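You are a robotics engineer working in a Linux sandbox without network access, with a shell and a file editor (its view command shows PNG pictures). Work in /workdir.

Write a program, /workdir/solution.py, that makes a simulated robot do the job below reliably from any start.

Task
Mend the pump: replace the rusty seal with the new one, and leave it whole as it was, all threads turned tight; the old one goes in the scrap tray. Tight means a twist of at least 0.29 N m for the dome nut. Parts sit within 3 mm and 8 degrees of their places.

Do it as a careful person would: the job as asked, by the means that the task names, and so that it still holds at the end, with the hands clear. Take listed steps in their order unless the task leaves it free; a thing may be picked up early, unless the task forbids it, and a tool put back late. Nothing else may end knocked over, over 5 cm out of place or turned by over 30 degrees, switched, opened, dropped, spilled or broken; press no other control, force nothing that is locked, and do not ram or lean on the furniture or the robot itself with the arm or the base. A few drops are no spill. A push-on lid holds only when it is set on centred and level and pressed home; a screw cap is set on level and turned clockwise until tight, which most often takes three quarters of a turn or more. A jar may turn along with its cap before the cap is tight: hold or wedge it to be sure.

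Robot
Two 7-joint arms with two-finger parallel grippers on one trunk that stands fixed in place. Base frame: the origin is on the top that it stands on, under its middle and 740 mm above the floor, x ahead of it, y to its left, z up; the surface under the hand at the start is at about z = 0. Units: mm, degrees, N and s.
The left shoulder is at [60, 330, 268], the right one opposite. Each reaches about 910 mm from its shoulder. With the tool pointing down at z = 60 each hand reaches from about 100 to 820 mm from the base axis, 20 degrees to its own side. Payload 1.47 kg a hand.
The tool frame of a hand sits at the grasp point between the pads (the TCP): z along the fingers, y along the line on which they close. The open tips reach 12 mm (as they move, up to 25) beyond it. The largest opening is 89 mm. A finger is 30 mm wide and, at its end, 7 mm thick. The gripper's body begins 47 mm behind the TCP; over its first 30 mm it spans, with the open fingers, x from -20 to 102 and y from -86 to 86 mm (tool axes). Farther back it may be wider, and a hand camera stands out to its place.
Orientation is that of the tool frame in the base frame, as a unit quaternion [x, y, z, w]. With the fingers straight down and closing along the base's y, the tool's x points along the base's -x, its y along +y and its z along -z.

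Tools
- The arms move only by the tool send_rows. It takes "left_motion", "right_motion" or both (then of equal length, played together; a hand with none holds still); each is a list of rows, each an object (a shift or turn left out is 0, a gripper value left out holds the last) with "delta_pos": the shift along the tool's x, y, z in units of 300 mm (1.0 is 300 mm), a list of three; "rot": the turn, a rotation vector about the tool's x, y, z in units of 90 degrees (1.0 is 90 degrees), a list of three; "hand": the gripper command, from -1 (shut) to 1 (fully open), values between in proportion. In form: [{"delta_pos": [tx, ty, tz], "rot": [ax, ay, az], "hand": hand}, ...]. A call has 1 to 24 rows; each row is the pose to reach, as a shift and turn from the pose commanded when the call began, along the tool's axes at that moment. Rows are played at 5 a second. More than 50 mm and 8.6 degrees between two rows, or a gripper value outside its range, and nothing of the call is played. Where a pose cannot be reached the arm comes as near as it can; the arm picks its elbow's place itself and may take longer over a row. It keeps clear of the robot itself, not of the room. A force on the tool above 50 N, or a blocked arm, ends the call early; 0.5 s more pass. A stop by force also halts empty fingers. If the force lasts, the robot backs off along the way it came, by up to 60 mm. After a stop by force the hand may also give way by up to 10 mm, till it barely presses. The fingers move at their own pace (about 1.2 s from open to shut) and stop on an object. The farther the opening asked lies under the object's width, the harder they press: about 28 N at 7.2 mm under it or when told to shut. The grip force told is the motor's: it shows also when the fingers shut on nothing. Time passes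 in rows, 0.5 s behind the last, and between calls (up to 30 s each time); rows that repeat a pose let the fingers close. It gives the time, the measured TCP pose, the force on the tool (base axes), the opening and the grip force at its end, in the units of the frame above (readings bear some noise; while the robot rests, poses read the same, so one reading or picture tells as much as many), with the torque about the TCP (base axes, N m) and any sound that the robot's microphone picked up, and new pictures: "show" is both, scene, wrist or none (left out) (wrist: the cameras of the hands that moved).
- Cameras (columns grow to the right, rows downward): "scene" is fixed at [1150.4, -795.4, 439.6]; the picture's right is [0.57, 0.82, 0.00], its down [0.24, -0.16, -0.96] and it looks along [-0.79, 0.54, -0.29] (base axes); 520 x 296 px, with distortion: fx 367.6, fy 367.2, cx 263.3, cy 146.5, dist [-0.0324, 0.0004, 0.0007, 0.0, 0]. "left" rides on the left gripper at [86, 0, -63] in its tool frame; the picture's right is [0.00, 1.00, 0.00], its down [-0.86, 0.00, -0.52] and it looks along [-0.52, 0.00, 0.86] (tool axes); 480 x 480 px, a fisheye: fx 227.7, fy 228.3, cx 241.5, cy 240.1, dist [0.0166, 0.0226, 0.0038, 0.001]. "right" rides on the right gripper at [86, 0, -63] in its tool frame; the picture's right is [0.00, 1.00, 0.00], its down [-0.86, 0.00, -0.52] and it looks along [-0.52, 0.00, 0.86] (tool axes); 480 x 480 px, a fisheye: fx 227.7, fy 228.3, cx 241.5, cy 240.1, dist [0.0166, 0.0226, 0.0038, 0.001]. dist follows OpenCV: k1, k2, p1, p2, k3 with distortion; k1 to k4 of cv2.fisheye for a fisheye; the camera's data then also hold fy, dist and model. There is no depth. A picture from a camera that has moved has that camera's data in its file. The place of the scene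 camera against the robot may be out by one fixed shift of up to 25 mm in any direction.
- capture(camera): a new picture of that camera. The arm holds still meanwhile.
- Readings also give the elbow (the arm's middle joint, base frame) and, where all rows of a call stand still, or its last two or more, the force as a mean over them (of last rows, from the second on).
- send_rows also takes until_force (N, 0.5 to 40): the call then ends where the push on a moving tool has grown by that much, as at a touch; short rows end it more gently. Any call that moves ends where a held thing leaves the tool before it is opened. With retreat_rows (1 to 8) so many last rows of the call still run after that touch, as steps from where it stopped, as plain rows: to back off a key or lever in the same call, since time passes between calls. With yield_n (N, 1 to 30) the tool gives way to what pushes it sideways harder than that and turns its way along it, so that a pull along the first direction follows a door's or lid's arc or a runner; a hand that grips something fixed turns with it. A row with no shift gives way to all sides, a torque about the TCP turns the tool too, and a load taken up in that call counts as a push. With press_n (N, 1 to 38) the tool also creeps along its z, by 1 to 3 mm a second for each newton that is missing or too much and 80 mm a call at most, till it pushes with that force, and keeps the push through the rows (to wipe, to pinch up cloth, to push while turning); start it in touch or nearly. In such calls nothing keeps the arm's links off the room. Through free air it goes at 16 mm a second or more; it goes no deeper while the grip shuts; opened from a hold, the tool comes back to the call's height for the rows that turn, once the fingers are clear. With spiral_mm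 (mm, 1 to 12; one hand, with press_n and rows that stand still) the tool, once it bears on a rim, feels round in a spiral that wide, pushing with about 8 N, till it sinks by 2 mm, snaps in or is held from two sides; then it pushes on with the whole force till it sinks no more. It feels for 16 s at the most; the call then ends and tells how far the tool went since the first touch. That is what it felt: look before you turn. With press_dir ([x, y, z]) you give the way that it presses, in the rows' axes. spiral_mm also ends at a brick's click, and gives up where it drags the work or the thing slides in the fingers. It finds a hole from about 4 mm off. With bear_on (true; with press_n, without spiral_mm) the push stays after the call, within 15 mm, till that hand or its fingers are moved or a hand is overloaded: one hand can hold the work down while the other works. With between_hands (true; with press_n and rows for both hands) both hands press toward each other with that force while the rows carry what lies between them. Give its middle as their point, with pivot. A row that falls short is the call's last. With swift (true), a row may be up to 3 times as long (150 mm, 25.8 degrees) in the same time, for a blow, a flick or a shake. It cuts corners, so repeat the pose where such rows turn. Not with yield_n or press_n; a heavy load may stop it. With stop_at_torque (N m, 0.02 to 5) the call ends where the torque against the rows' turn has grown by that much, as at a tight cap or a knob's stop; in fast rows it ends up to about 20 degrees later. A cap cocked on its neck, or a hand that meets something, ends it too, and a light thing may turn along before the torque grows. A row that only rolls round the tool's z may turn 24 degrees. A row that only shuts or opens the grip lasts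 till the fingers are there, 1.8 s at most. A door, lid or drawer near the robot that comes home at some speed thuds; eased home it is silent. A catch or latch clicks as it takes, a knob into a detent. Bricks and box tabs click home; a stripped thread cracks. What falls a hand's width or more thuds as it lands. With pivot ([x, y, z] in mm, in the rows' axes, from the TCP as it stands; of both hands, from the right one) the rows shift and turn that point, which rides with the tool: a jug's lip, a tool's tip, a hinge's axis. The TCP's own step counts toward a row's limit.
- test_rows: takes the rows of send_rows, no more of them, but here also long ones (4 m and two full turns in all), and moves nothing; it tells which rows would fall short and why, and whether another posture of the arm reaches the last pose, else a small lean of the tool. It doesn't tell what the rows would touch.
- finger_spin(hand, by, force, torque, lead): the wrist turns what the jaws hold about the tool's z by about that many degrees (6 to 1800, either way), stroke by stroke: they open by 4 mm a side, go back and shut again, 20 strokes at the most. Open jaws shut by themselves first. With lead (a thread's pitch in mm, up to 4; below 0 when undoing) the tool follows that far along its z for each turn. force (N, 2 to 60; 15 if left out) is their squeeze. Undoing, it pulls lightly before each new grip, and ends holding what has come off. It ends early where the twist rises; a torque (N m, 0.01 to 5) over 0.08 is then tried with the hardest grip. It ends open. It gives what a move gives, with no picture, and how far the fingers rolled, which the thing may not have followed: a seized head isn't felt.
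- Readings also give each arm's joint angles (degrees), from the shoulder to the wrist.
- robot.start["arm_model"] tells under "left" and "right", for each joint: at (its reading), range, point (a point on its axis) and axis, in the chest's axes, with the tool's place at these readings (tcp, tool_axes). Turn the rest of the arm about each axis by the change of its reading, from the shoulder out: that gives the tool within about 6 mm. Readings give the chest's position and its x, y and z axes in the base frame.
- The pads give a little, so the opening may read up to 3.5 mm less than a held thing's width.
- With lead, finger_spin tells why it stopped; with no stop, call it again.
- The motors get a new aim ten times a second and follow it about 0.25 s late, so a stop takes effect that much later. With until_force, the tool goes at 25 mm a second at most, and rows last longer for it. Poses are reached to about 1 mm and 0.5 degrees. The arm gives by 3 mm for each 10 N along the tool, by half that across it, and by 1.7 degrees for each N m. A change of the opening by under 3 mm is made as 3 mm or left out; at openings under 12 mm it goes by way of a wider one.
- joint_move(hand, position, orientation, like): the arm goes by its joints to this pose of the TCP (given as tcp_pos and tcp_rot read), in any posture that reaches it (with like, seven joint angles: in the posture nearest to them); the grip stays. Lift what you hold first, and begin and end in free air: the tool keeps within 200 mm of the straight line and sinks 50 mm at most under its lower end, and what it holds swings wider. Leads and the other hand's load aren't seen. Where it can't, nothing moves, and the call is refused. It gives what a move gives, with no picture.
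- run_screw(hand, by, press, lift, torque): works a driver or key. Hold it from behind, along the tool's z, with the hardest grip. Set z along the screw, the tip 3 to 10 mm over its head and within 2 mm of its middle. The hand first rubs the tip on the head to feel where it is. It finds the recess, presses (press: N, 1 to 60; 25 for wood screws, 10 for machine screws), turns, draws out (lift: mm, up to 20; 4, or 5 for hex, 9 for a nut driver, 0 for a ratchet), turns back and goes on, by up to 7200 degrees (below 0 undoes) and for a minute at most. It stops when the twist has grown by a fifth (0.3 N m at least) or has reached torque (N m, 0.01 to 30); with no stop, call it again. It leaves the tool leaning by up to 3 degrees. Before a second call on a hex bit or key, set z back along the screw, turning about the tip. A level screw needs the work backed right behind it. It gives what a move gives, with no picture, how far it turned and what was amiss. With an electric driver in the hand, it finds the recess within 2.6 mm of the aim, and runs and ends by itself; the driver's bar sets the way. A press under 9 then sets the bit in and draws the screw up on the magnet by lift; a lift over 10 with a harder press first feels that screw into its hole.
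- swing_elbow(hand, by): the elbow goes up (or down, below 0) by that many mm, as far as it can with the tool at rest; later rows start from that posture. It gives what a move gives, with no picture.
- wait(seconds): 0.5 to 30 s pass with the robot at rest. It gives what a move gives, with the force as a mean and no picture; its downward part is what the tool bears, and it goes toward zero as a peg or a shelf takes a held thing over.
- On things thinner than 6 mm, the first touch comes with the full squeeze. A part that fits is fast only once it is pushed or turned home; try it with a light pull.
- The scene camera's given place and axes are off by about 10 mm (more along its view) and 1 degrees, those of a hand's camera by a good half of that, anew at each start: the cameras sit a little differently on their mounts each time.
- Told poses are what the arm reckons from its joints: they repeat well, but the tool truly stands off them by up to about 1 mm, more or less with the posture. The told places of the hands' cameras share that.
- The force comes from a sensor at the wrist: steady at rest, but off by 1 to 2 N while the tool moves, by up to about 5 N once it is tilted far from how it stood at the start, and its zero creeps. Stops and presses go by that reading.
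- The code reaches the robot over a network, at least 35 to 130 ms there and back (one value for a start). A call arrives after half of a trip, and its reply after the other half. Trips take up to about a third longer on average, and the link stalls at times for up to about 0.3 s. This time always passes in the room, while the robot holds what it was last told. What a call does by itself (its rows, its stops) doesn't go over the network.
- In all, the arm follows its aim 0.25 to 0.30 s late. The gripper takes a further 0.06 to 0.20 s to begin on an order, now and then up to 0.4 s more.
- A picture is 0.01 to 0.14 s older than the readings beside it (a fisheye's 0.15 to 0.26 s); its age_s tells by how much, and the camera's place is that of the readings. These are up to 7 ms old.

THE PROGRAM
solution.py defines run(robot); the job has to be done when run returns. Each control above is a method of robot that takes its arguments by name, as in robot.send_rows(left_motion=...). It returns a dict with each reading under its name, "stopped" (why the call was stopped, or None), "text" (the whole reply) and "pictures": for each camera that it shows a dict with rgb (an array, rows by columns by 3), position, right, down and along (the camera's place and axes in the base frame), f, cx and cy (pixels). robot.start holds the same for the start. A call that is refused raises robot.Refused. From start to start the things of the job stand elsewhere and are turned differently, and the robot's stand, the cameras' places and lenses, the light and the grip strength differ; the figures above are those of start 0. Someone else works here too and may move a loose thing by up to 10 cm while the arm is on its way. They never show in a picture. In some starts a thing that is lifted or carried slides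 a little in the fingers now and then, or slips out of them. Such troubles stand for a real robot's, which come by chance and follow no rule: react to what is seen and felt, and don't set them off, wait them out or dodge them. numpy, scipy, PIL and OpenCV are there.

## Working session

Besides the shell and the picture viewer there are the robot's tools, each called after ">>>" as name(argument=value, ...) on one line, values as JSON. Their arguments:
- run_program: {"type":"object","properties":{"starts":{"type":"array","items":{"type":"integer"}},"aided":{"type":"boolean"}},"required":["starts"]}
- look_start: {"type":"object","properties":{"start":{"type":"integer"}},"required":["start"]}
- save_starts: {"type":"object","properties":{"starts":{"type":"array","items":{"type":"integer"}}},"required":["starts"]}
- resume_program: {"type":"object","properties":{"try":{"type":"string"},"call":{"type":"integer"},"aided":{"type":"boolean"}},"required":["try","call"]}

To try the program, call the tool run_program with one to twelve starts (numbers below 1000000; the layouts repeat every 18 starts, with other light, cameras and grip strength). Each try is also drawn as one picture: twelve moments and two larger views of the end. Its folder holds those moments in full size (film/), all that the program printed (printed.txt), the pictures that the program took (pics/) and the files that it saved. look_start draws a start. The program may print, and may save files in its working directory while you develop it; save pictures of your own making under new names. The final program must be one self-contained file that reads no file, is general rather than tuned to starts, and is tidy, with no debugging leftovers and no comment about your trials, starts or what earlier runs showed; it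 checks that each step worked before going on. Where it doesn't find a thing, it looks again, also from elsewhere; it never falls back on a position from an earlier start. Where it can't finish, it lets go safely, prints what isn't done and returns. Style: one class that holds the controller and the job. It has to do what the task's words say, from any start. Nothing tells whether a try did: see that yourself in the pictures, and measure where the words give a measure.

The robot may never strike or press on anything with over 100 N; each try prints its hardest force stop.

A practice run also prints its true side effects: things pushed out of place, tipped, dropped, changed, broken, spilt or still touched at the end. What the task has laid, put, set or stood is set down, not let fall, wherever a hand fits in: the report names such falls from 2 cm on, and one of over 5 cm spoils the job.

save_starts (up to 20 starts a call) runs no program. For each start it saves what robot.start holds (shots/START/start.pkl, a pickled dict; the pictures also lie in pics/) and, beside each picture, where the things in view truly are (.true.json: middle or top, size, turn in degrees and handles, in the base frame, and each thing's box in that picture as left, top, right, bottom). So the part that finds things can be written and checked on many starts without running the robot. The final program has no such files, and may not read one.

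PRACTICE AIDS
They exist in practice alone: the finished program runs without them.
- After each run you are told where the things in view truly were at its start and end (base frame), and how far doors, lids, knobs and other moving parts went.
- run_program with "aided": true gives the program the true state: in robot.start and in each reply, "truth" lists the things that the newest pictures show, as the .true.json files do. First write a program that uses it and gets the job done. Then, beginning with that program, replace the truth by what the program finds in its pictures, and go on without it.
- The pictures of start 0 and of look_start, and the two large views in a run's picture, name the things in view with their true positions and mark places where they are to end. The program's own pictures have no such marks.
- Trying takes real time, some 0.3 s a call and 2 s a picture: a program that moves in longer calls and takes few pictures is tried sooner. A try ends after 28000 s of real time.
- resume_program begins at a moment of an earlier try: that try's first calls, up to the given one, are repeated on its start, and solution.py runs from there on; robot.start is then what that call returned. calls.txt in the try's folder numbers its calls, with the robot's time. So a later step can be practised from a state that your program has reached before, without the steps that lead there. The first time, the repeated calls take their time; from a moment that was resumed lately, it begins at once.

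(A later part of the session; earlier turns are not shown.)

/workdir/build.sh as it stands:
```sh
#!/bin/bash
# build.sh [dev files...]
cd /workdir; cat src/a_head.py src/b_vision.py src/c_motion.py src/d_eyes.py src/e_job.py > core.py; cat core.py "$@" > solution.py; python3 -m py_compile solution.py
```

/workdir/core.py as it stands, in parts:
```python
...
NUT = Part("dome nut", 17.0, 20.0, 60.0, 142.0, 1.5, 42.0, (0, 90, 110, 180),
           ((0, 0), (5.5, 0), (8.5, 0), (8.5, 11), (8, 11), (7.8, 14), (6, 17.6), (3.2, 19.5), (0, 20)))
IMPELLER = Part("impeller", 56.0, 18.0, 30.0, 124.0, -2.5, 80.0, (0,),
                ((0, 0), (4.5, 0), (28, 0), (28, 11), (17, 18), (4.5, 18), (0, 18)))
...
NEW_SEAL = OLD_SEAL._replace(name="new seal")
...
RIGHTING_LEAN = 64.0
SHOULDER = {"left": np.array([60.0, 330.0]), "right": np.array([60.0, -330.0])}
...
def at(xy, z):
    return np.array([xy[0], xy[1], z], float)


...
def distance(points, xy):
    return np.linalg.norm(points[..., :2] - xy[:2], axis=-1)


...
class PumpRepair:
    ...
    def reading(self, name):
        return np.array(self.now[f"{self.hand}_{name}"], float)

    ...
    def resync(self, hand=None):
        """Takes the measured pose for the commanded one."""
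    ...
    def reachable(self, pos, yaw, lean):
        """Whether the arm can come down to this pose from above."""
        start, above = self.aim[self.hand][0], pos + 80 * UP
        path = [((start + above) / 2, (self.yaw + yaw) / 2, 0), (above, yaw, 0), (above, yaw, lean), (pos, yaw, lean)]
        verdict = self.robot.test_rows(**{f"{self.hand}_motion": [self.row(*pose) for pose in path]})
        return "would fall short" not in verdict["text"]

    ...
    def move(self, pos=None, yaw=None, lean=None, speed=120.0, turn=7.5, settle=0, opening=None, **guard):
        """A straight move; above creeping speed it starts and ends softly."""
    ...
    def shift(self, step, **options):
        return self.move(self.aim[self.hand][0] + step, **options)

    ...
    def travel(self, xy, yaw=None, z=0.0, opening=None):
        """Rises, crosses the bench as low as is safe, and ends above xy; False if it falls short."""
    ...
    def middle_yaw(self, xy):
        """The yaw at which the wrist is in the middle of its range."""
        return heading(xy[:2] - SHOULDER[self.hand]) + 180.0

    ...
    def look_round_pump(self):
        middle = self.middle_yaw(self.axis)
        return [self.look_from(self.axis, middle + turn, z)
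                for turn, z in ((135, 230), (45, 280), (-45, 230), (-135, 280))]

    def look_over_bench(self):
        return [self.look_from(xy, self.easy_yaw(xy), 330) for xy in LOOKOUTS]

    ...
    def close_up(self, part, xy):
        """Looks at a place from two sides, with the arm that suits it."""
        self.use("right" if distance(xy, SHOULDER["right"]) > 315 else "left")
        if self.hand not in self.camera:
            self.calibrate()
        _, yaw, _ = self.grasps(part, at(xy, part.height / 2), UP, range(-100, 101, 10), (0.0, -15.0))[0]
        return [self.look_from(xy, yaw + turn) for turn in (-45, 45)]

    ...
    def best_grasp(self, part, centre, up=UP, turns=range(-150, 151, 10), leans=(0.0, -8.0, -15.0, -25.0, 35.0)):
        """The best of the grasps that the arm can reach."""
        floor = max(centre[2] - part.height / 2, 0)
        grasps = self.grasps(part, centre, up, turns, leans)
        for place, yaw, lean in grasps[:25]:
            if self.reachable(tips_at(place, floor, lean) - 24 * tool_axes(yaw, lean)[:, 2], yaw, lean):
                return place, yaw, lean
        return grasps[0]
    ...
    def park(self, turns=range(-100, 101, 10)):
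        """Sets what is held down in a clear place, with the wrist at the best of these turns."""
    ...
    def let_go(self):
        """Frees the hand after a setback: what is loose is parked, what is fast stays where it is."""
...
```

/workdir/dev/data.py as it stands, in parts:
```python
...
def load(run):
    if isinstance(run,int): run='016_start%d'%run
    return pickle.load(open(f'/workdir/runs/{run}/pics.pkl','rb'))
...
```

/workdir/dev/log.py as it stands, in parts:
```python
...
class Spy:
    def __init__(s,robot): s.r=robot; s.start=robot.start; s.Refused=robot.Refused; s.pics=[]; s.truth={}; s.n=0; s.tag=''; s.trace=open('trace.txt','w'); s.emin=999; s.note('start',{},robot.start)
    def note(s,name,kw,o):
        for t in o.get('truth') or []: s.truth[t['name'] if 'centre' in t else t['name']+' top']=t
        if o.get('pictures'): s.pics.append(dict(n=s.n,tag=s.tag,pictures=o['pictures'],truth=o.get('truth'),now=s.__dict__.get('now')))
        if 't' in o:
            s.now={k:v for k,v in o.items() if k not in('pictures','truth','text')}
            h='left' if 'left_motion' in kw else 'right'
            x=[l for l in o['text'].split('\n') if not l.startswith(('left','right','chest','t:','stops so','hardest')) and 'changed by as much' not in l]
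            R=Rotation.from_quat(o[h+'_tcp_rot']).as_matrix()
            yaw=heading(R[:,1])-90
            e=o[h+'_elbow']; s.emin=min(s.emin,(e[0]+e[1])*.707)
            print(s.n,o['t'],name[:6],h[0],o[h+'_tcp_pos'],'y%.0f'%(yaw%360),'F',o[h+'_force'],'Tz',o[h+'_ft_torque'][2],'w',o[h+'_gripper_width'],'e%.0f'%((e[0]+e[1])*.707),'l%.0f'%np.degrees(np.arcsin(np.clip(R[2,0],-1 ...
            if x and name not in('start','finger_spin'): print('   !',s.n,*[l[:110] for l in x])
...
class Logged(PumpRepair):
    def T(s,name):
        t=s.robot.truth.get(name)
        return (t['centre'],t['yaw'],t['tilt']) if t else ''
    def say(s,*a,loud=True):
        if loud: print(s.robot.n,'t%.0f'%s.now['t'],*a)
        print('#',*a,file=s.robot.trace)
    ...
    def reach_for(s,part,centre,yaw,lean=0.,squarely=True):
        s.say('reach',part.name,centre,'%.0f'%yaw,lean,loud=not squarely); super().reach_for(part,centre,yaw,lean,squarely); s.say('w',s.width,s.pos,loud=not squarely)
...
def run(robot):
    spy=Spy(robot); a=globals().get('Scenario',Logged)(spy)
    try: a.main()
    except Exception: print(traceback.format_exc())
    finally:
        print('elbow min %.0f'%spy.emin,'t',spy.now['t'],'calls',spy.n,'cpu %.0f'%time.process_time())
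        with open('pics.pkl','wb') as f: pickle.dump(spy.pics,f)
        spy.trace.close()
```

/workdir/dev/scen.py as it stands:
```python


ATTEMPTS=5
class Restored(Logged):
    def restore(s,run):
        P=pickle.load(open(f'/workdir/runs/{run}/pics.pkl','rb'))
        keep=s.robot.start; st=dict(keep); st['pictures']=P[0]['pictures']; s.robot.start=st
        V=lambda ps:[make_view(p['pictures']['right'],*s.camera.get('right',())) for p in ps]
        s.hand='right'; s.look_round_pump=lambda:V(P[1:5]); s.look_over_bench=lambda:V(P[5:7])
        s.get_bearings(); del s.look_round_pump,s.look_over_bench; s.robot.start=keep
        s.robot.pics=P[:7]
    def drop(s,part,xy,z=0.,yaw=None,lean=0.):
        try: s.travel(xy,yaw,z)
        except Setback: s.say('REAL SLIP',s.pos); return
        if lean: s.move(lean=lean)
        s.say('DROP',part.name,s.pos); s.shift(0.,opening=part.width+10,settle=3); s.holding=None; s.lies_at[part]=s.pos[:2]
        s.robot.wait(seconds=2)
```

```bash
cd /workdir && cat > dev/s4.py <<'E'
class Scenario(Restored):
    def see(s,part,survey=False):
        s.robot.tag='locate '+part.name
        s.close_up(part,s.lies_at[part]); c,yaw,tilt=s.T(part.name); c=np.array(c)
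        if distance(c,s.lies_at[part])>15: s.close_up(part,c[:2])
        s.lies_at[part]=c[:2]; s.say('SEE',part.name,c,yaw,tilt)
        if survey: s.robot.tag='survey '+part.name; s.look_round_pump(); s.look_over_bench()
        return c,tilt
    def set_down(s,xy,yaw,floor=0.):
        s.last_yaw=yaw; super().set_down(xy,yaw,floor)
    def main(s):
        s.restore('026_start4'); s.lies_at[NUT]=np.array([600.,-517.]); s.lies_at[IMPELLER]=np.array([697.,-446.]); s.axis=np.array([318.1,-176.3])
        for part in (IMPELLER,NEW_SEAL):
            c,tilt=s.see(part)
            for k in range(4):
                try:
                    if abs(tilt-90)<30: s.reach_for(part,c,s.last_yaw,0.,squarely=False)
                    else:
                        _,yaw,lean=s.best_grasp(part,c,leans=(-25.,)); s.reach_for(part,c,yaw,lean,squarely=False)
                    s.upright_lean=RIGHTING_LEAN; s.park()
                except Setback as e: s.say('SETBACK',e); s.let_go()
                c,tilt=s.see(part,k<2)
E
./build.sh dev/log.py dev/scen.py dev/s4.py
```

```text
(no output)
```

>>> resume_program(try="026_start4", call=222, aided=true)

```text
start 4: the program ran to its end; ended at 614 s after 85 calls; force stops 1, the hardest at 60 N; side effects: pump motor is still touched; pump impeller is still touched; picture: runs/027_start4/film.png
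truly, at the start (base frame, mm): new seal middle [274.0, 6.0, 21.0], turned 98.0 degrees; impeller middle [318.0, -177.0, 133.0], turned 135.0 degrees; dome nut middle [318.0, -177.0, 152.0], turned 135.0 degrees; rusty seal middle [318.0, -177.0, 115.0], turned 135.0 degrees; scrap tray top [467.0, -410.0, 4.0], turned 135.0 degrees; leaflet middle [342.0, -612.0, 133.0], turned 134.0 degrees; coolant pump middle [318.0, -177.0, 76.0], turned 135.0 degrees; scrap tray middle [467.0, -410.0, 14.0], turned 135.0 degrees; spares board middle [223.0, 15.0, 6.0], turned 152.0 degrees; pump spanner middle [542.0, -326.0, 25.0], turned 123.0 degrees; spanner rest middle [542.0, -326.0, 11.0], turned 123.0 degrees
truly, at the end (base frame, mm): new seal middle [274.0, 6.0, 21.0], turned 98.0 degrees; impeller middle [684.0, -451.0, 13.0], turned 116.0 degrees; dome nut middle [600.0, -517.0, 10.0], turned -19.0 degrees; rusty seal middle [468.0, -411.0, 13.0], turned 104.0 degrees; scrap tray top [467.0, -410.0, 4.0], turned 135.0 degrees; spanner rest middle [542.0, -326.0, 11.0], turned 123.0 degrees; pump spanner middle [542.0, -326.0, 25.0], turned 123.0 degrees; scrap tray middle [467.0, -410.0, 14.0], turned 135.0 degrees; leaflet middle [342.0, -612.0, 133.0], turned 134.0 degrees; spares board middle [223.0, 15.0, 6.0], turned 152.0 degrees
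t_yaw=yaw; super().set_down(xy,yaw,floor)
                    ~~~~~~~~~~~~~~~~^^^^^^^^^^^^^^
  File "solution.py", line 1231, in set_down
    s.say('set_down',s.holding.name,xy,'%.0f'%yaw,s.upright_lean); super().set_down(xy,yaw,floor)
                                                                   ~~~~~~~~~~~~~~~~^^^^^^^^^^^^^^
  File "solution.py", line 844, in set_down
    self.move(lean=lean)
    ~~~~~~~~~^^^^^^^^^^^
  File "solution.py", line 385, in move
    return self.play(path + path[-1:] * settle, opening, **guard)
           ~~~~~~~~~^^^^^^^^^^^^^^^^^^^^^^^^^^^^^^^^^^^^^^^^^^^^^
  File "solution.py", line 367, in play
    raise Setback(stopped)
<run_path>.Setback: stopped in row 2 (right hand): the arm was blocked; the commanded pose is now the measured one

During handling of the above exception, another exception occurred:

Traceback (most recent call last):
  File "solution.py", line 1237, in run
    try: a.main()
         ~~~~~~^^
  File "solution.py", line 1280, in main
    except Setback as e: s.say('SETBACK',e); s.let_go()
                                             ~~~~~~~~^^
  File "solution.py", line 1149, in let_go
    self.park()
    ~~~~~~~~~^^
  File "solution.py", line 861, in park
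    self.set_down(xy, yaw)
    ~~~~~~~~~~~~~^^^^^^^^^
  File "solution.py", line 1269, in set_down
    s.last_yaw=yaw; super().set_down(xy,yaw,floor)
                    ~~~~~~~~~~~~~~~~^^^^^^^^^^^^^^
  File "solution.py", line 1231, in set_down
    s.say('set_down',s.holding.name,xy,'%.0f'%yaw,s.upright_lean); super().set_down(xy,yaw,floor)
                                                                   ~~~~~~~~~~~~~~~~^^^^^^^^^^^^^^
  File "solution.py", line 842, in set_down
    self.travel(goal[:2], yaw)
    ~~~~~~~~~~~^^^^^^^^^^^^^^^
  File "solution.py", line 413, in travel
    self.shift(70 * away, speed=speed / 2)
    ~~~~~~~~~~^^^^^^^^^^^^^^^^^^^^^^^^^^^^
  File "solution.py", line 388, in shift
    return self.move(self.aim[self.hand][0] + step, **options)
           ~~~~~~~~~^^^^^^^^^^^^^^^^^^^^^^^^^^^^^^^^^^^^^^^^^^
  File "solution.py", line 385, in move
    return self.play(path + path[-1:] * settle, opening, **guard)
           ~~~~~~~~~^^^^^^^^^^^^^^^^^^^^^^^^^^^^^^^^^^^^^^^^^^^^^
  File "solution.py", line 367, in play
    raise Setback(stopped)
<run_path>.Setback: stopped in row 3 (right hand): the arm was blocked (upper arm on something outside); the commanded pose is now the measured one

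elbow min -317 t 613.9 calls 76 cpu 6
```

```bash
cd /workdir && grep -v Traceback runs/027_start4/printed.txt | head -14 | cut -c1-170; grep -v '^#  test' runs/027_start4/trace.txt | tail -42 | cut -c1-150
```

```text
0 t480 axis [ 317.2 -175.8] yaw 44.9 ([318.0, -177.0, 76.0], 135.0, 0) seal [270.  14.] tray [ 463.5 -406.5]
6 t496 SEE impeller [ 697. -446.    9.] 90.0 0
6 t496 reach impeller [ 697. -446.    9.] 120 -25.0
17 t514 w 55.9 [ 698.8 -452.5   26.3]
17 t514 set_down impeller [ 690. -488.] 116 64.0
   ! 22 stopped in row 4 (right hand): the force on the tool passed its limit at 60 N (the readings are from after the
22 t522 SETBACK stopped in row 4 (right hand): the force on the tool passed its limit at 60 N (the readings are from after the stop); the commanded pose is now the measur
22 t522 set_down impeller [ 690. -488.] 116 64.0
41 t554 SEE impeller [ 692. -489.    9.] 86.0 0
60 t590 reach impeller [ 692. -489.    9.] 96 -25.0
71 t607 w 57.5 [ 692.1 -495.2   27.1]
71 t607 set_down impeller [ 690. -488.] 116 64.0
   ! 75 the right upper arm leant on something, up to 42 N stopped in row 2 (right hand): the arm was blocked; the commanded pose is now the measured one
75 t613 SETBACK stopped in row 2 (right hand): the arm was blocked; the commanded pose is now the measured one
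33 541.1 send_r r [682.6, -471.0, 127.5] y116 F [1.0, 1.6, 2.3] Tz -0.16 w 69.7 e51 l64 
34 543.6 send_r r [682.9, -470.8, 126.7] y116 F [-0.2, -0.2, 0.0] Tz 0.01 w 69.7 e-56 l0 
35 544.6 send_r r [683.3, -472.2, 80.4] y116 F [0.2, -0.3, 0.2] Tz 0.01 w 69.9 e-49 l0 
36 547.2 send_r r [689.7, -487.0, 79.0] y71 F [-0.1, -0.2, -0.1] Tz 0.0 w 88.8 e-35 l0 
37 548.2 send_r r [689.7, -487.0, 79.0] y71 F [-0.2, -0.2, -0.1] Tz 0.01 w 88.8 e-35 l0 
39 552.7 send_r r [690.3, -488.6, 79.7] y161 F [-0.1, -0.4, -0.1] Tz 0.01 w 88.8 e-66 l0 
40 553.7 send_r r [690.4, -488.4, 79.7] y161 F [-0.1, -0.3, -0.1] Tz 0.01 w 88.8 e-64 l0 
# SEE impeller [ 692. -489.    9.] 86.0 0
42 559.3 send_r r [437.4, -277.2, 182.7] y286 F [0.2, -0.1, -0.2] Tz 0.01 w 88.8 e-192 l-0 
43 562.9 send_r r [317.6, -176.6, 232.5] y346 F [-0.1, -0.2, -0.2] Tz 0.0 w 88.8 e-291 l-0 
44 563.9 send_r r [317.8, -176.7, 232.3] y346 F [0.0, -0.2, -0.3] Tz 0.0 w 88.8 e-291 l0 
46 568.3 send_r r [318.3, -176.2, 280.0] y256 F [0.0, -0.3, -0.2] Tz 0.0 w 88.8 e-259 l0 
47 569.3 send_r r [318.3, -176.3, 279.9] y256 F [0.1, -0.3, -0.2] Tz 0.0 w 88.8 e-259 l0 
49 573.8 send_r r [318.2, -176.5, 229.9] y165 F [0.3, -0.4, 0.0] Tz 0.01 w 88.8 e-197 l-0 
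50 574.8 send_r r [318.0, -176.5, 229.7] y166 F [0.5, -0.5, -0.1] Tz 0.01 w 88.8 e-197 l-0 
52 579.2 send_r r [318.1, -176.5, 279.6] y76 F [0.1, -0.6, -0.3] Tz 0.01 w 88.8 e-129 l-0 
53 580.2 send_r r [318.1, -176.5, 279.5] y76 F [0.0, -0.6, -0.2] Tz 0.01 w 88.8 e-129 l0 
55 584.7 send_r r [400.3, -79.9, 330.8] y166 F [0.0, -0.6, -0.4] Tz 0.01 w 88.8 e-135 l-0 
56 585.7 send_r r [400.3, -80.1, 330.8] y166 F [0.0, -0.4, -0.3] Tz 0.01 w 88.8 e-135 l-0 
58 589.1 send_r r [581.6, -419.2, 329.5] y120 F [-0.1, -0.4, -0.1] Tz 0.01 w 88.8 e-49 l0 
59 590.1 send_r r [581.3, -419.2, 329.5] y120 F [0.0, -0.3, 0.0] Tz 0.01 w 88.8 e-49 l0 
# reach impeller [ 692. -489.    9.] 96 -25.0
61 593.4 send_r r [694.0, -516.1, 80.1] y96 F [0.0, -0.3, 0.1] Tz 0.01 w 79.6 e23 l-0 
62 594.4 send_r r [693.8, -516.0, 79.8] y96 F [-0.1, -0.4, 0.0] Tz 0.01 w 79.6 e24 l-0 
63 595.8 send_r r [693.7, -516.2, 79.4] y96 F [-0.2, -1.0, 0.3] Tz 0.0 w 79.6 e-2 l-20 
64 598.6 send_r r [691.9, -499.9, 37.2] y96 F [0.1, -0.6, 0.3] Tz 0.01 w 79.6 e16 l-20 
65 600.5 send_r r [692.2, -502.3, 19.8] y96 F [-0.4, -0.6, 1.1] Tz 0.01 w 79.6 e15 l-20 U
66 602.0 send_r r [693.7, -497.6, 20.4] y96 F [0.4, 1.2, 3.2] Tz 0.05 w 80.0 e2 l-24 U
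67 603.1 send_r r [690.8, -498.0, 24.3] y96 F [0.1, -0.7, 0.2] Tz 0.0 w 79.6 e-2 l-24 
68 603.9 send_r r [691.0, -497.9, 24.6] y96 F [0.1, -0.7, 0.0] Tz 0.0 w 79.6 e-2 l-24 
69 605.0 send_r r [692.2, -495.6, 27.1] y96 F [0.0, -0.6, 0.4] Tz 0.01 w 79.6 e-0 l-25 
70 605.8 send_r r [692.2, -495.5, 26.9] y96 F [0.1, -0.6, 0.4] Tz 0.02 w 79.6 e-1 l-25 
71 607.3 send_r r [692.1, -495.2, 27.1] y96 F [0.1, -0.8, 0.3] Tz 0.02 w 57.5 e-3 l-25 
# w 57.5 [ 692.1 -495.2   27.1]
# set_down impeller [ 690. -488.] 116 64.0
72 608.5 send_r r [692.2, -497.0, 29.7] y96 F [0.0, -0.7, -1.3] Tz 0.0 w 57.5 e-2 l-25 
73 610.2 send_r r [689.9, -470.9, 25.7] y96 F [0.9, -2.9, 4.8] Tz -0.01 w 57.3 e78 l0 
74 611.8 send_r r [678.9, -443.7, 22.1] y116 F [1.0, -2.1, 3.1] Tz -0.03 w 55.9 e88 l0 
75 612.7 send_r r [679.8, -443.5, 22.4] y116 F [0.0, -0.2, -0.3] Tz 0.01 w 55.9 e89 l2 U the right upper arm leant on something, up to 42 N stopped in
# SETBACK stopped in row 2 (right hand): the arm was blocked; the commanded pose is now the measured one
# set_down impeller [ 690. -488.] 116 64.0
76 613.9 send_r r [681.0, -445.9, 25.3] y116 F [0.0, -0.5, -1.9] Tz 0.01 w 55.9 e90 l3 U the right upper arm leant on something, up to 30 N stopped in
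```

View /workdir/runs/027_start4/film.png

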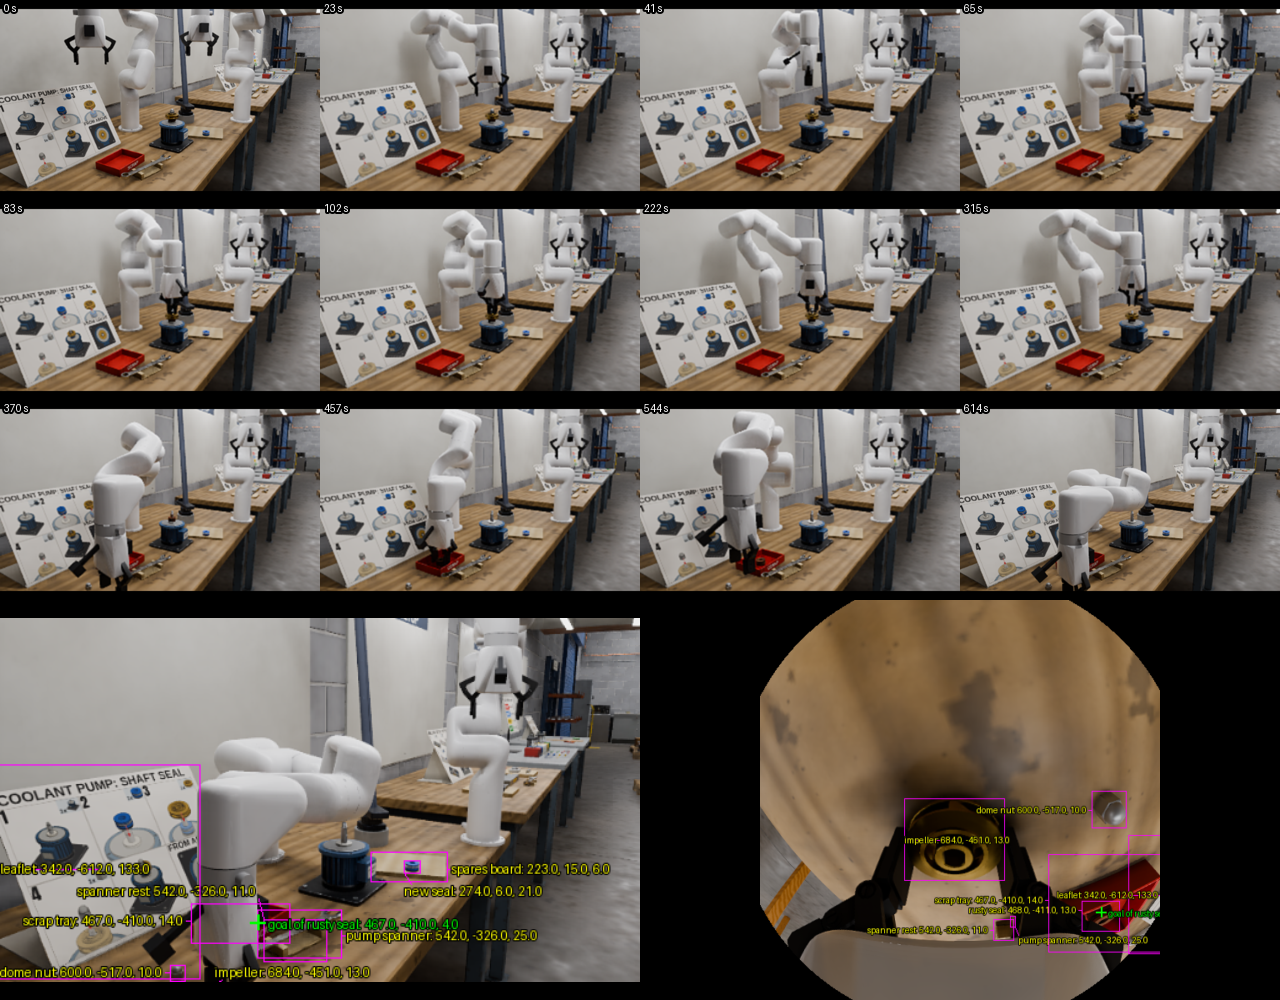

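```bash
cd /workdir && sed -n 1,48p runs/027_start4/trace.txt | cut -c1-170; python3 - <<'E'
import pickle,glob,numpy as np
for r in ('026_start4','026_start13','026_start10','027_start4'):
    P=pickle.load(open(f'/workdir/runs/{r}/pics.pkl','rb'))
    print(r,[ (int(p['now']['right_elbow'][2])) for p in P[1:] if p['now']])
E
```

```text
0 480.5 start r [317.8, -176.9, 199.7] y161 F [0.1, -0.4, 0.0] Tz 0.0 w 16.8 e-317 l-0 
# axis [ 317.2 -175.8] yaw 44.9 ([318.0, -177.0, 76.0], 135.0, 0) seal [270.  14.] tray [ 463.5 -406.5]
1 489.2 send_r r [697.0, -446.8, 81.7] y75 F [-0.1, -0.4, 0.2] Tz 0.01 w 88.8 e26 l0 
2 490.2 send_r r [697.1, -446.6, 82.0] y75 F [-0.1, -0.3, 0.1] Tz 0.02 w 88.8 e26 l0 
4 494.7 send_r r [696.8, -446.0, 79.7] y165 F [-0.3, -0.5, -0.2] Tz 0.01 w 88.8 e2 l-0 
5 495.7 send_r r [696.8, -445.9, 79.7] y165 F [-0.2, -0.4, -0.2] Tz 0.0 w 88.8 e2 l-0 
# SEE impeller [ 697. -446.    9.] 90.0 0
#  test every row is in reach
# reach impeller [ 697. -446.    9.] 120 -25.0
7 498.4 send_r r [711.0, -470.0, 80.1] y119 F [-0.1, -0.4, 0.2] Tz 0.01 w 80.0 e8 l-0 
8 499.4 send_r r [711.0, -469.9, 80.0] y120 F [-0.1, -0.4, 0.1] Tz 0.01 w 80.0 e8 l-0 
9 501.5 send_r r [709.6, -471.0, 79.9] y119 F [-0.3, -0.4, -0.2] Tz -0.02 w 80.0 e-53 l-19 
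10 504.3 send_r r [702.5, -458.5, 37.8] y119 F [-0.4, -0.6, 0.4] Tz -0.03 w 80.0 e-31 l-19 
11 506.4 send_r r [704.6, -459.7, 19.8] y119 F [-0.3, -0.8, 0.7] Tz -0.03 w 80.0 e-31 l-19 U
12 508.0 send_r r [704.1, -457.8, 20.1] y119 F [-0.1, 0.5, 2.5] Tz -0.02 w 80.0 e-58 l-20 U
13 508.8 send_r r [701.1, -456.2, 23.3] y119 F [-0.2, -0.7, 0.1] Tz -0.04 w 80.0 e-53 l-24 
14 510.2 send_r r [698.9, -451.7, 26.2] y119 F [-0.5, -0.5, 0.3] Tz -0.04 w 80.0 e-54 l-25 
15 511.0 send_r r [698.9, -451.7, 26.3] y119 F [-0.5, -0.5, 0.3] Tz -0.04 w 80.0 e-54 l-25 
16 512.6 send_r r [699.6, -452.5, 26.1] y119 F [-0.5, -1.0, 0.1] Tz -0.06 w 80.0 e-54 l-25 
17 514.3 send_r r [698.8, -452.5, 26.3] y119 F [-0.4, -0.6, 0.3] Tz -0.02 w 55.9 e-54 l-25 
# w 55.9 [ 698.8 -452.5   26.3]
#  test every row is in reach
# set_down impeller [ 690. -488.] 116 64.0
18 515.4 send_r r [697.8, -453.3, 28.0] y119 F [-0.4, -0.7, -1.1] Tz -0.04 w 55.9 e-52 l-25 
19 517.2 send_r r [685.6, -429.9, 26.2] y119 F [1.6, -2.4, 6.2] Tz 0.01 w 55.9 e-63 l1 
20 518.2 send_r r [669.6, -443.7, 25.9] y116 F [0.0, 2.2, 8.9] Tz -0.04 w 55.9 e-72 l1 
21 520.6 send_r r [667.3, -443.0, 22.2] y116 F [-0.7, 4.3, 10.4] Tz -0.17 w 55.9 e71 l64 
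22 521.9 send_r r [666.5, -442.6, 22.3] y115 F [-1.9, 2.9, 6.4] Tz -0.13 w 55.9 e72 l65 U stopped in row 4 (right hand): the force on the tool passed its limit at 60 N (t
# SETBACK stopped in row 4 (right hand): the force on the tool passed its limit at 60 N (the readings are from after the stop); the commanded pose is now the measured one
#  test every row is in reach
# set_down impeller [ 690. -488.] 116 64.0
23 524.6 send_r r [666.9, -442.5, 91.2] y115 F [0.6, 1.6, 0.9] Tz -0.1 w 55.9 e47 l65 
24 527.1 send_r r [668.2, -443.1, 90.1] y115 F [0.0, -0.1, -1.8] Tz 0.01 w 55.9 e-63 l1 
25 528.3 send_r r [682.8, -471.3, 79.1] y116 F [0.0, -0.7, -1.8] Tz 0.01 w 55.9 e-61 l1 
26 530.7 send_r r [683.1, -471.1, 79.9] y116 F [0.9, 1.8, 0.9] Tz -0.16 w 55.9 e69 l65 
27 532.1 send_r r [683.0, -470.6, 49.5] y116 F [0.7, 1.6, 0.9] Tz -0.11 w 55.9 e79 l64 
28 534.5 send_r r [682.9, -471.3, 22.0] y116 F [0.4, 1.9, 3.1] Tz -0.13 w 55.9 e86 l64 U
29 535.8 send_r r [682.8, -471.2, 22.0] y116 F [0.8, 1.8, 3.5] Tz -0.09 w 55.9 e86 l64 U
30 536.6 send_r r [682.7, -471.0, 22.3] y116 F [1.1, 1.5, 1.3] Tz -0.16 w 55.9 e85 l64 
31 538.0 send_r r [682.7, -471.1, 22.3] y116 F [1.0, 1.6, 2.6] Tz -0.16 w 69.7 e84 l64 
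32 539.5 send_r r [682.7, -471.5, 58.7] y116 F [0.9, 1.8, 2.4] Tz -0.15 w 69.7 e74 l64 
33 541.1 send_r r [682.6, -471.0, 127.5] y116 F [1.0, 1.6, 2.3] Tz -0.16 w 69.7 e51 l64 
34 543.6 send_r r [682.9, -470.8, 126.7] y116 F [-0.2, -0.2, 0.0] Tz 0.01 w 69.7 e-56 l0 
35 544.6 send_r r [683.3, -472.2, 80.4] y116 F [0.2, -0.3, 0.2] Tz 0.01 w 69.9 e-49 l0 
36 547.2 send_r r [689.7, -487.0, 79.0] y71 F [-0.1, -0.2, -0.1] Tz 0.0 w 88.8 e-35 l0 
37 548.2 send_r r [689.7, -487.0, 79.0] y71 F [-0.2, -0.2, -0.1] Tz 0.01 w 88.8 e-35 l0 
39 552.7 send_r r [690.3, -488.6, 79.7] y161 F [-0.1, -0.4, -0.1] Tz 0.01 w 88.8 e-66 l0 
40 553.7 send_r r [690.4, -488.4, 79.7] y161 F [-0.1, -0.3, -0.1] Tz 0.01 w 88.8 e-64 l0 
026_start4 [535, 530, 516, 471, 558, 547, 562, 548, 557, 537, 564, 564, 402, 424, 406, 426, 456, 479]
026_start13 [542, 543, 540, 517, 563, 547, 527, 554, 539, 558, 441, 512, 401, 426, 426, 459, 394, 417]
026_start10 [556, 555, 555, 545, 564, 547, 552, 558, 549, 555, 564, 564, 564, 564, 564, 564, 555, 556, 470, 479, 560, 560]
027_start4 [535, 530, 516, 471, 558, 547, 413, 428, 436, 442, 534, 511, 457, 402, 518, 527]
```

```bash
cd /workdir && python3 - <<'E'
from dev.ed import *
s=open('dev/log.py').read()
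s=s.replace("('left','right','chest'","('left_','right_','chest'").replace("'e%.0f'%((e[0]+e[1])*.707),","'e%.0f/%.0f'%((e[0]+e[1])*.707,e[2]),").replace("s.emin=999;","s.emin=999; s.zmin=999;").replace("s.emin=min(s.emin,(e[0]+e[1])*.707)","s.emin=min(s.emin,(e[0]+e[1])*.707); s.zmin=min(s.zmin,e[2])").replace("'elbow min %.0f'%spy.emin,","'elbow min %.0f z %.0f'%(spy.emin,spy.zmin),")
open('dev/log.py','w').write(s)
E
cat > dev/s5.py <<'E'
class Scenario(Restored):
    def main(s):
        s.restore('026_start4'); s.axis=np.array([318.1,-176.3])
        s.travel(np.array([700.,-480.]),120,120)
        s.move(np.array([790.,-500.,120.])); print(s.now['text'][-700:])
        s.shift(0.,settle=1); print(s.pos)
        s.resync(); s.travel(np.array([650.,-480.]),120,120)
        o=s.robot.swing_elbow(hand='right',by=100); print(o['right_elbow'],o['text'][-300:])
        s.now=o; s.resync()
        for xy in ((690,-488),(600,-560),(600,-400),(380,-20),(240,60)):
            xy=np.array(xy,float)
            for turn in (-90,-50,0,50,90):
                yaw=s.middle_yaw(xy)+turn; out=[]
                s.travel(xy,yaw,110); out.append('0: %.0f'%s.reading('elbow')[2])
                for lean in (-25,50):
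                    if not s.reachable(at(xy,110),yaw,lean): out.append('%d: no'%lean); continue
                    s.move(lean=lean); out.append('%d: %.0f err %.0f'%(lean,s.reading('elbow')[2],np.linalg.norm(s.pos-at(xy,110))))
                    s.resync(); s.move(lean=0.); out.append('back %.0f'%s.reading('elbow')[2])
                print(xy,'r%.0f'%distance(xy,SHOULDER['right']),turn,*out)
                if s.reading('elbow')[2]<380: s.now=s.robot.swing_elbow(hand='right',by=200); s.resync(); print('  swing',s.reading('elbow'))
E
./build.sh dev/log.py dev/scen.py dev/s5.py
```

```text
(no output)
```

>>> resume_program(try="026_start4", call=222, aided=true)

```text
start 4: the program ran to its end; ended at 741 s after 172 calls; force stops 0; side effects: none; picture: runs/028_start4/film.png
truly, at the start (base frame, mm): new seal middle [274.0, 6.0, 21.0], turned 98.0 degrees; impeller middle [318.0, -177.0, 133.0], turned 135.0 degrees; dome nut middle [318.0, -177.0, 152.0], turned 135.0 degrees; rusty seal middle [318.0, -177.0, 115.0], turned 135.0 degrees; scrap tray top [467.0, -410.0, 4.0], turned 135.0 degrees; leaflet middle [342.0, -612.0, 133.0], turned 134.0 degrees; coolant pump middle [318.0, -177.0, 76.0], turned 135.0 degrees; scrap tray middle [467.0, -410.0, 14.0], turned 135.0 degrees; spares board middle [223.0, 15.0, 6.0], turned 152.0 degrees; pump spanner middle [542.0, -326.0, 25.0], turned 123.0 degrees; spanner rest middle [542.0, -326.0, 11.0], turned 123.0 degrees
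truly, at the end (base frame, mm): new seal middle [274.0, 6.0, 21.0], turned 98.0 degrees; dome nut middle [600.0, -517.0, 10.0], turned -19.0 degrees; rusty seal middle [468.0, -411.0, 13.0], turned 104.0 degrees; scrap tray top [467.0, -410.0, 4.0], turned 135.0 degrees; spares board middle [223.0, 15.0, 6.0], turned 152.0 degrees; coolant pump middle [318.0, -177.0, 76.0], turned 135.0 degrees
 50 0: 559 -25: 534 err 28 back 559 50: 562 err 28 back 559
   ! 96 right joints allow a turn about the tool's z of: [260.0, -80.0]
   ! 97 right joints allow a turn about the tool's z of: [230.0, -120.0]
   ! 98 right joints allow a turn about the tool's z of: [260.0, -80.0]
   ! 99 right joints allow a turn about the tool's z of: [310.0, -40.0]
   ! 100 right joints allow a turn about the tool's z of: [260.0, -80.0]
[380. -20.] r446 90 0: 559 -25: 554 err 28 back 559 50: 534 err 28 back 559
   ! 101 right joints allow a turn about the tool's z of: [120.0, -230.0]
   ! 102 right joints allow a turn about the tool's z of: [80.0, -310.0]
   ! 103 right joints allow a turn about the tool's z of: [110.0, -300.0]
   ! 104 right joints allow a turn about the tool's z of: [80.0, -310.0]
   ! 105 right joints allow a turn about the tool's z of: [30.0, -330.0]
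   ! 106 right joints allow a turn about the tool's z of: [80.0, -310.0]
[240.  60.] r430 -90 0: 558 -25: 553 err 1 back 559 50: 529 err 1 back 558
   ! 107 right joints allow a turn about the tool's z of: [120.0, -270.0]
   ! 108 right joints allow a turn about the tool's z of: [140.0, -260.0]
   ! 109 right joints allow a turn about the tool's z of: [120.0, -270.0]
   ! 110 right joints allow a turn about the tool's z of: [30.0, -310.0]
   ! 111 right joints allow a turn about the tool's z of: [120.0, -270.0]
[240.  60.] r430 -50 0: 558 -25: 533 err 1 back 558 50: 560 err 1 back 558
   ! 112 right joints allow a turn about the tool's z of: [170.0, -180.0]
   ! 113 right joints allow a turn about the tool's z of: [180.0, -250.0]
   ! 114 right joints allow a turn about the tool's z of: [170.0, -170.0]
[240.  60.] r430 0 0: 558 -25: no 50: 549 err 1 back 558
   ! 115 right joints allow a turn about the tool's z of: [220.0, -120.0]
   ! 116 right joints allow a turn about the tool's z of: [310.0, -40.0]
   ! 117 right joints allow a turn about the tool's z of: [220.0, -120.0]
[240.  60.] r430 50 0: 558 -25: no 50: 560 err 1 back 558
   ! 118 right joints allow a turn about the tool's z of: [260.0, -80.0]
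   ! 119 right joints allow a turn about the tool's z of: [230.0, -120.0]
   ! 120 right joints allow a turn about the tool's z of: [260.0, -80.0]
   ! 121 right joints allow a turn about the tool's z of: [320.0, -40.0]
   ! 122 right joints allow a turn about the tool's z of: [260.0, -80.0]
[240.  60.] r430 90 0: 558 -25: 553 err 1 back 558 50: 531 err 1 back 558
elbow min -317 z 315 t 741.3 calls 122 cpu 5
```

```bash
cd /workdir && grep -v 'joints allow' runs/028_start4/printed.txt | cut -c1-200; grep 'test' runs/028_start4/trace.txt | grep -v 'every row' | cut -c1-150; sed -i "s/'chest','t:'/'chest','right joints','left joints','t:'/" dev/log.py
```

```text
0 t480 axis [ 317.2 -175.8] yaw 44.9 ([318.0, -177.0, 76.0], 135.0, 0) seal [270.  14.] tray [ 463.5 -406.5]
_force: 0.1
left_joint angles: [24.1, -41.8, 3.9, 127.0, 2.6, 94.6, -3.4]
left_elbow: [-84.0, 391.1, 521.1]
right_tcp_pos: [757.8, -494.3, 121.7]
right_tcp_rot: [0.865, -0.502, 0.0, -0.001]
right_force: [0.2, -0.2, -0.4]
right_ft_torque: [0.03, 0.03, 0.01]
right_gripper_width: 16.8
right_gripper_force: 0.0
right_joint angles: [-5.5, 73.2, -41.1, 23.3, 39.1, 88.8, 39.6]
right_elbow: [346.9, -392.0, 315.1]
right hand out of reach, approached as far as the arm can: row 5 (row 5: the arm is stretched; short by 15.0 mm and 0.0 degrees)
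chest position: [0.0, -0.0, 267.8]
chest axes: [[1.0, 0.0, 0.0], [0.0, 1.0, 0.0], [0.0, 0.0, 1.0]]
[ 758.1 -494.   122.2]
   ! 5 right hand out of reach, approached as far as the arm can: row 1
[262.9, -352.9, 484.1] _width: 16.8
right_gripper_force: 0.0
right_joint angles: [-2.7, 33.5, -14.5, 89.8, 9.1, 57.8, 40.3]
right_elbow: [262.9, -352.9, 484.1]
right hand out of reach, approached as far as the arm can: row 1
chest position: [0.0, -0.0, 267.8]
chest axes: [[1.0, 0.0, 0.0], [0.0, 1.0, 0.0], [0.0, 0.0, 1.0]]
[ 690. -488.] r650 -90 0: 445 -25: 434 err 1 back 446 50: 375 err 1 back 446
[ 690. -488.] r650 -50 0: 448 -25: no 50: 446 err 1 back 447
[ 690. -488.] r650 0 0: 452 -25: no 50: 490 err 1 back 451
[ 690. -488.] r650 50 0: 451 -25: no 50: 466 err 0 back 451
[ 690. -488.] r650 90 0: 450 -25: 438 err 0 back 450 50: 384 err 1 back 450
[ 600. -560.] r587 -90 0: 492 -25: 484 err 2 back 492 50: 430 err 2 back 492
[ 600. -560.] r587 -50 0: 496 -25: 437 err 1 back 495 50: 476 err 1 back 495
[ 600. -560.] r587 0 0: 497 -25: 387 err 1 back 497 50: 512 err 1 back 497
[ 600. -560.] r587 50 0: 498 -25: 438 err 1 back 498 50: 512 err 2 back 498
[ 600. -560.] r587 90 0: 498 -25: 487 err 1 back 498 50: 449 err 1 back 498
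[ 600. -400.] r545 -90 0: 518 -25: 510 err 2 back 518 50: 469 err 2 back 519
[ 600. -400.] r545 -50 0: 520 -25: 475 err 1 back 520 50: 523 err 1 back 519
[ 600. -400.] r545 0 0: 521 -25: 448 err 1 back 521 50: 525 err 1 back 520
[ 600. -400.] r545 50 0: 520 -25: 475 err 1 back 520 50: 530 err 0 back 520
[ 600. -400.] r545 90 0: 520 -25: 511 err 1 back 520 50: 480 err 1 back 521
[380. -20.] r446 -90 0: 558 -25: 554 err 30 back 559 50: no
[380. -20.] r446 -50 0: 559 -25: 535 err 28 back 559 50: 562 err 28 back 559
[380. -20.] r446 0 0: 559 -25: 521 err 29 back 559 50: 559 err 28 back 559
[380. -20.] r446 50 0: 559 -25: 534 err 28 back 559 50: 562 err 28 back 559
[380. -20.] r446 90 0: 559 -25: 554 err 28 back 559 50: 534 err 28 back 559
[240.  60.] r430 -90 0: 558 -25: 553 err 1 back 559 50: 529 err 1 back 558
[240.  60.] r430 -50 0: 558 -25: 533 err 1 back 558 50: 560 err 1 back 558
[240.  60.] r430 0 0: 558 -25: no 50: 549 err 1 back 558
[240.  60.] r430 50 0: 558 -25: no 50: 560 err 1 back 558
[240.  60.] r430 90 0: 558 -25: 553 err 1 back 558 50: 531 err 1 back 558
elbow min -317 z 315 t 741.3 calls 122 cpu 5
#  test right hand would fall short: row 3, 4 (row 3: the arm is stretched; short by 1.0 mm and 8.0 degrees; no clear posture re
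#  test right hand would fall short: row 3, 4 (row 3: the arm is stretched; short by 1.0 mm and 13.0 degrees; no clear posture r
#  test right hand would fall short: row 3, 4 (row 3: the arm is stretched; short by 1.0 mm and 7.0 degrees; no clear posture re
#  test right hand would fall short: row 3 (row 3: the arm would meet the other arm; short by 0.0 mm and 8.0 degrees; another po
#  test right hand would fall short: row 3, 4 (row 3: the arm would meet the other arm; short by 0.0 mm and 19.0 degrees; no cle
#  test right hand would fall short: row 3, 4 (row 3: the arm would meet the other arm; short by 0.0 mm and 19.0 degrees; anothe
```

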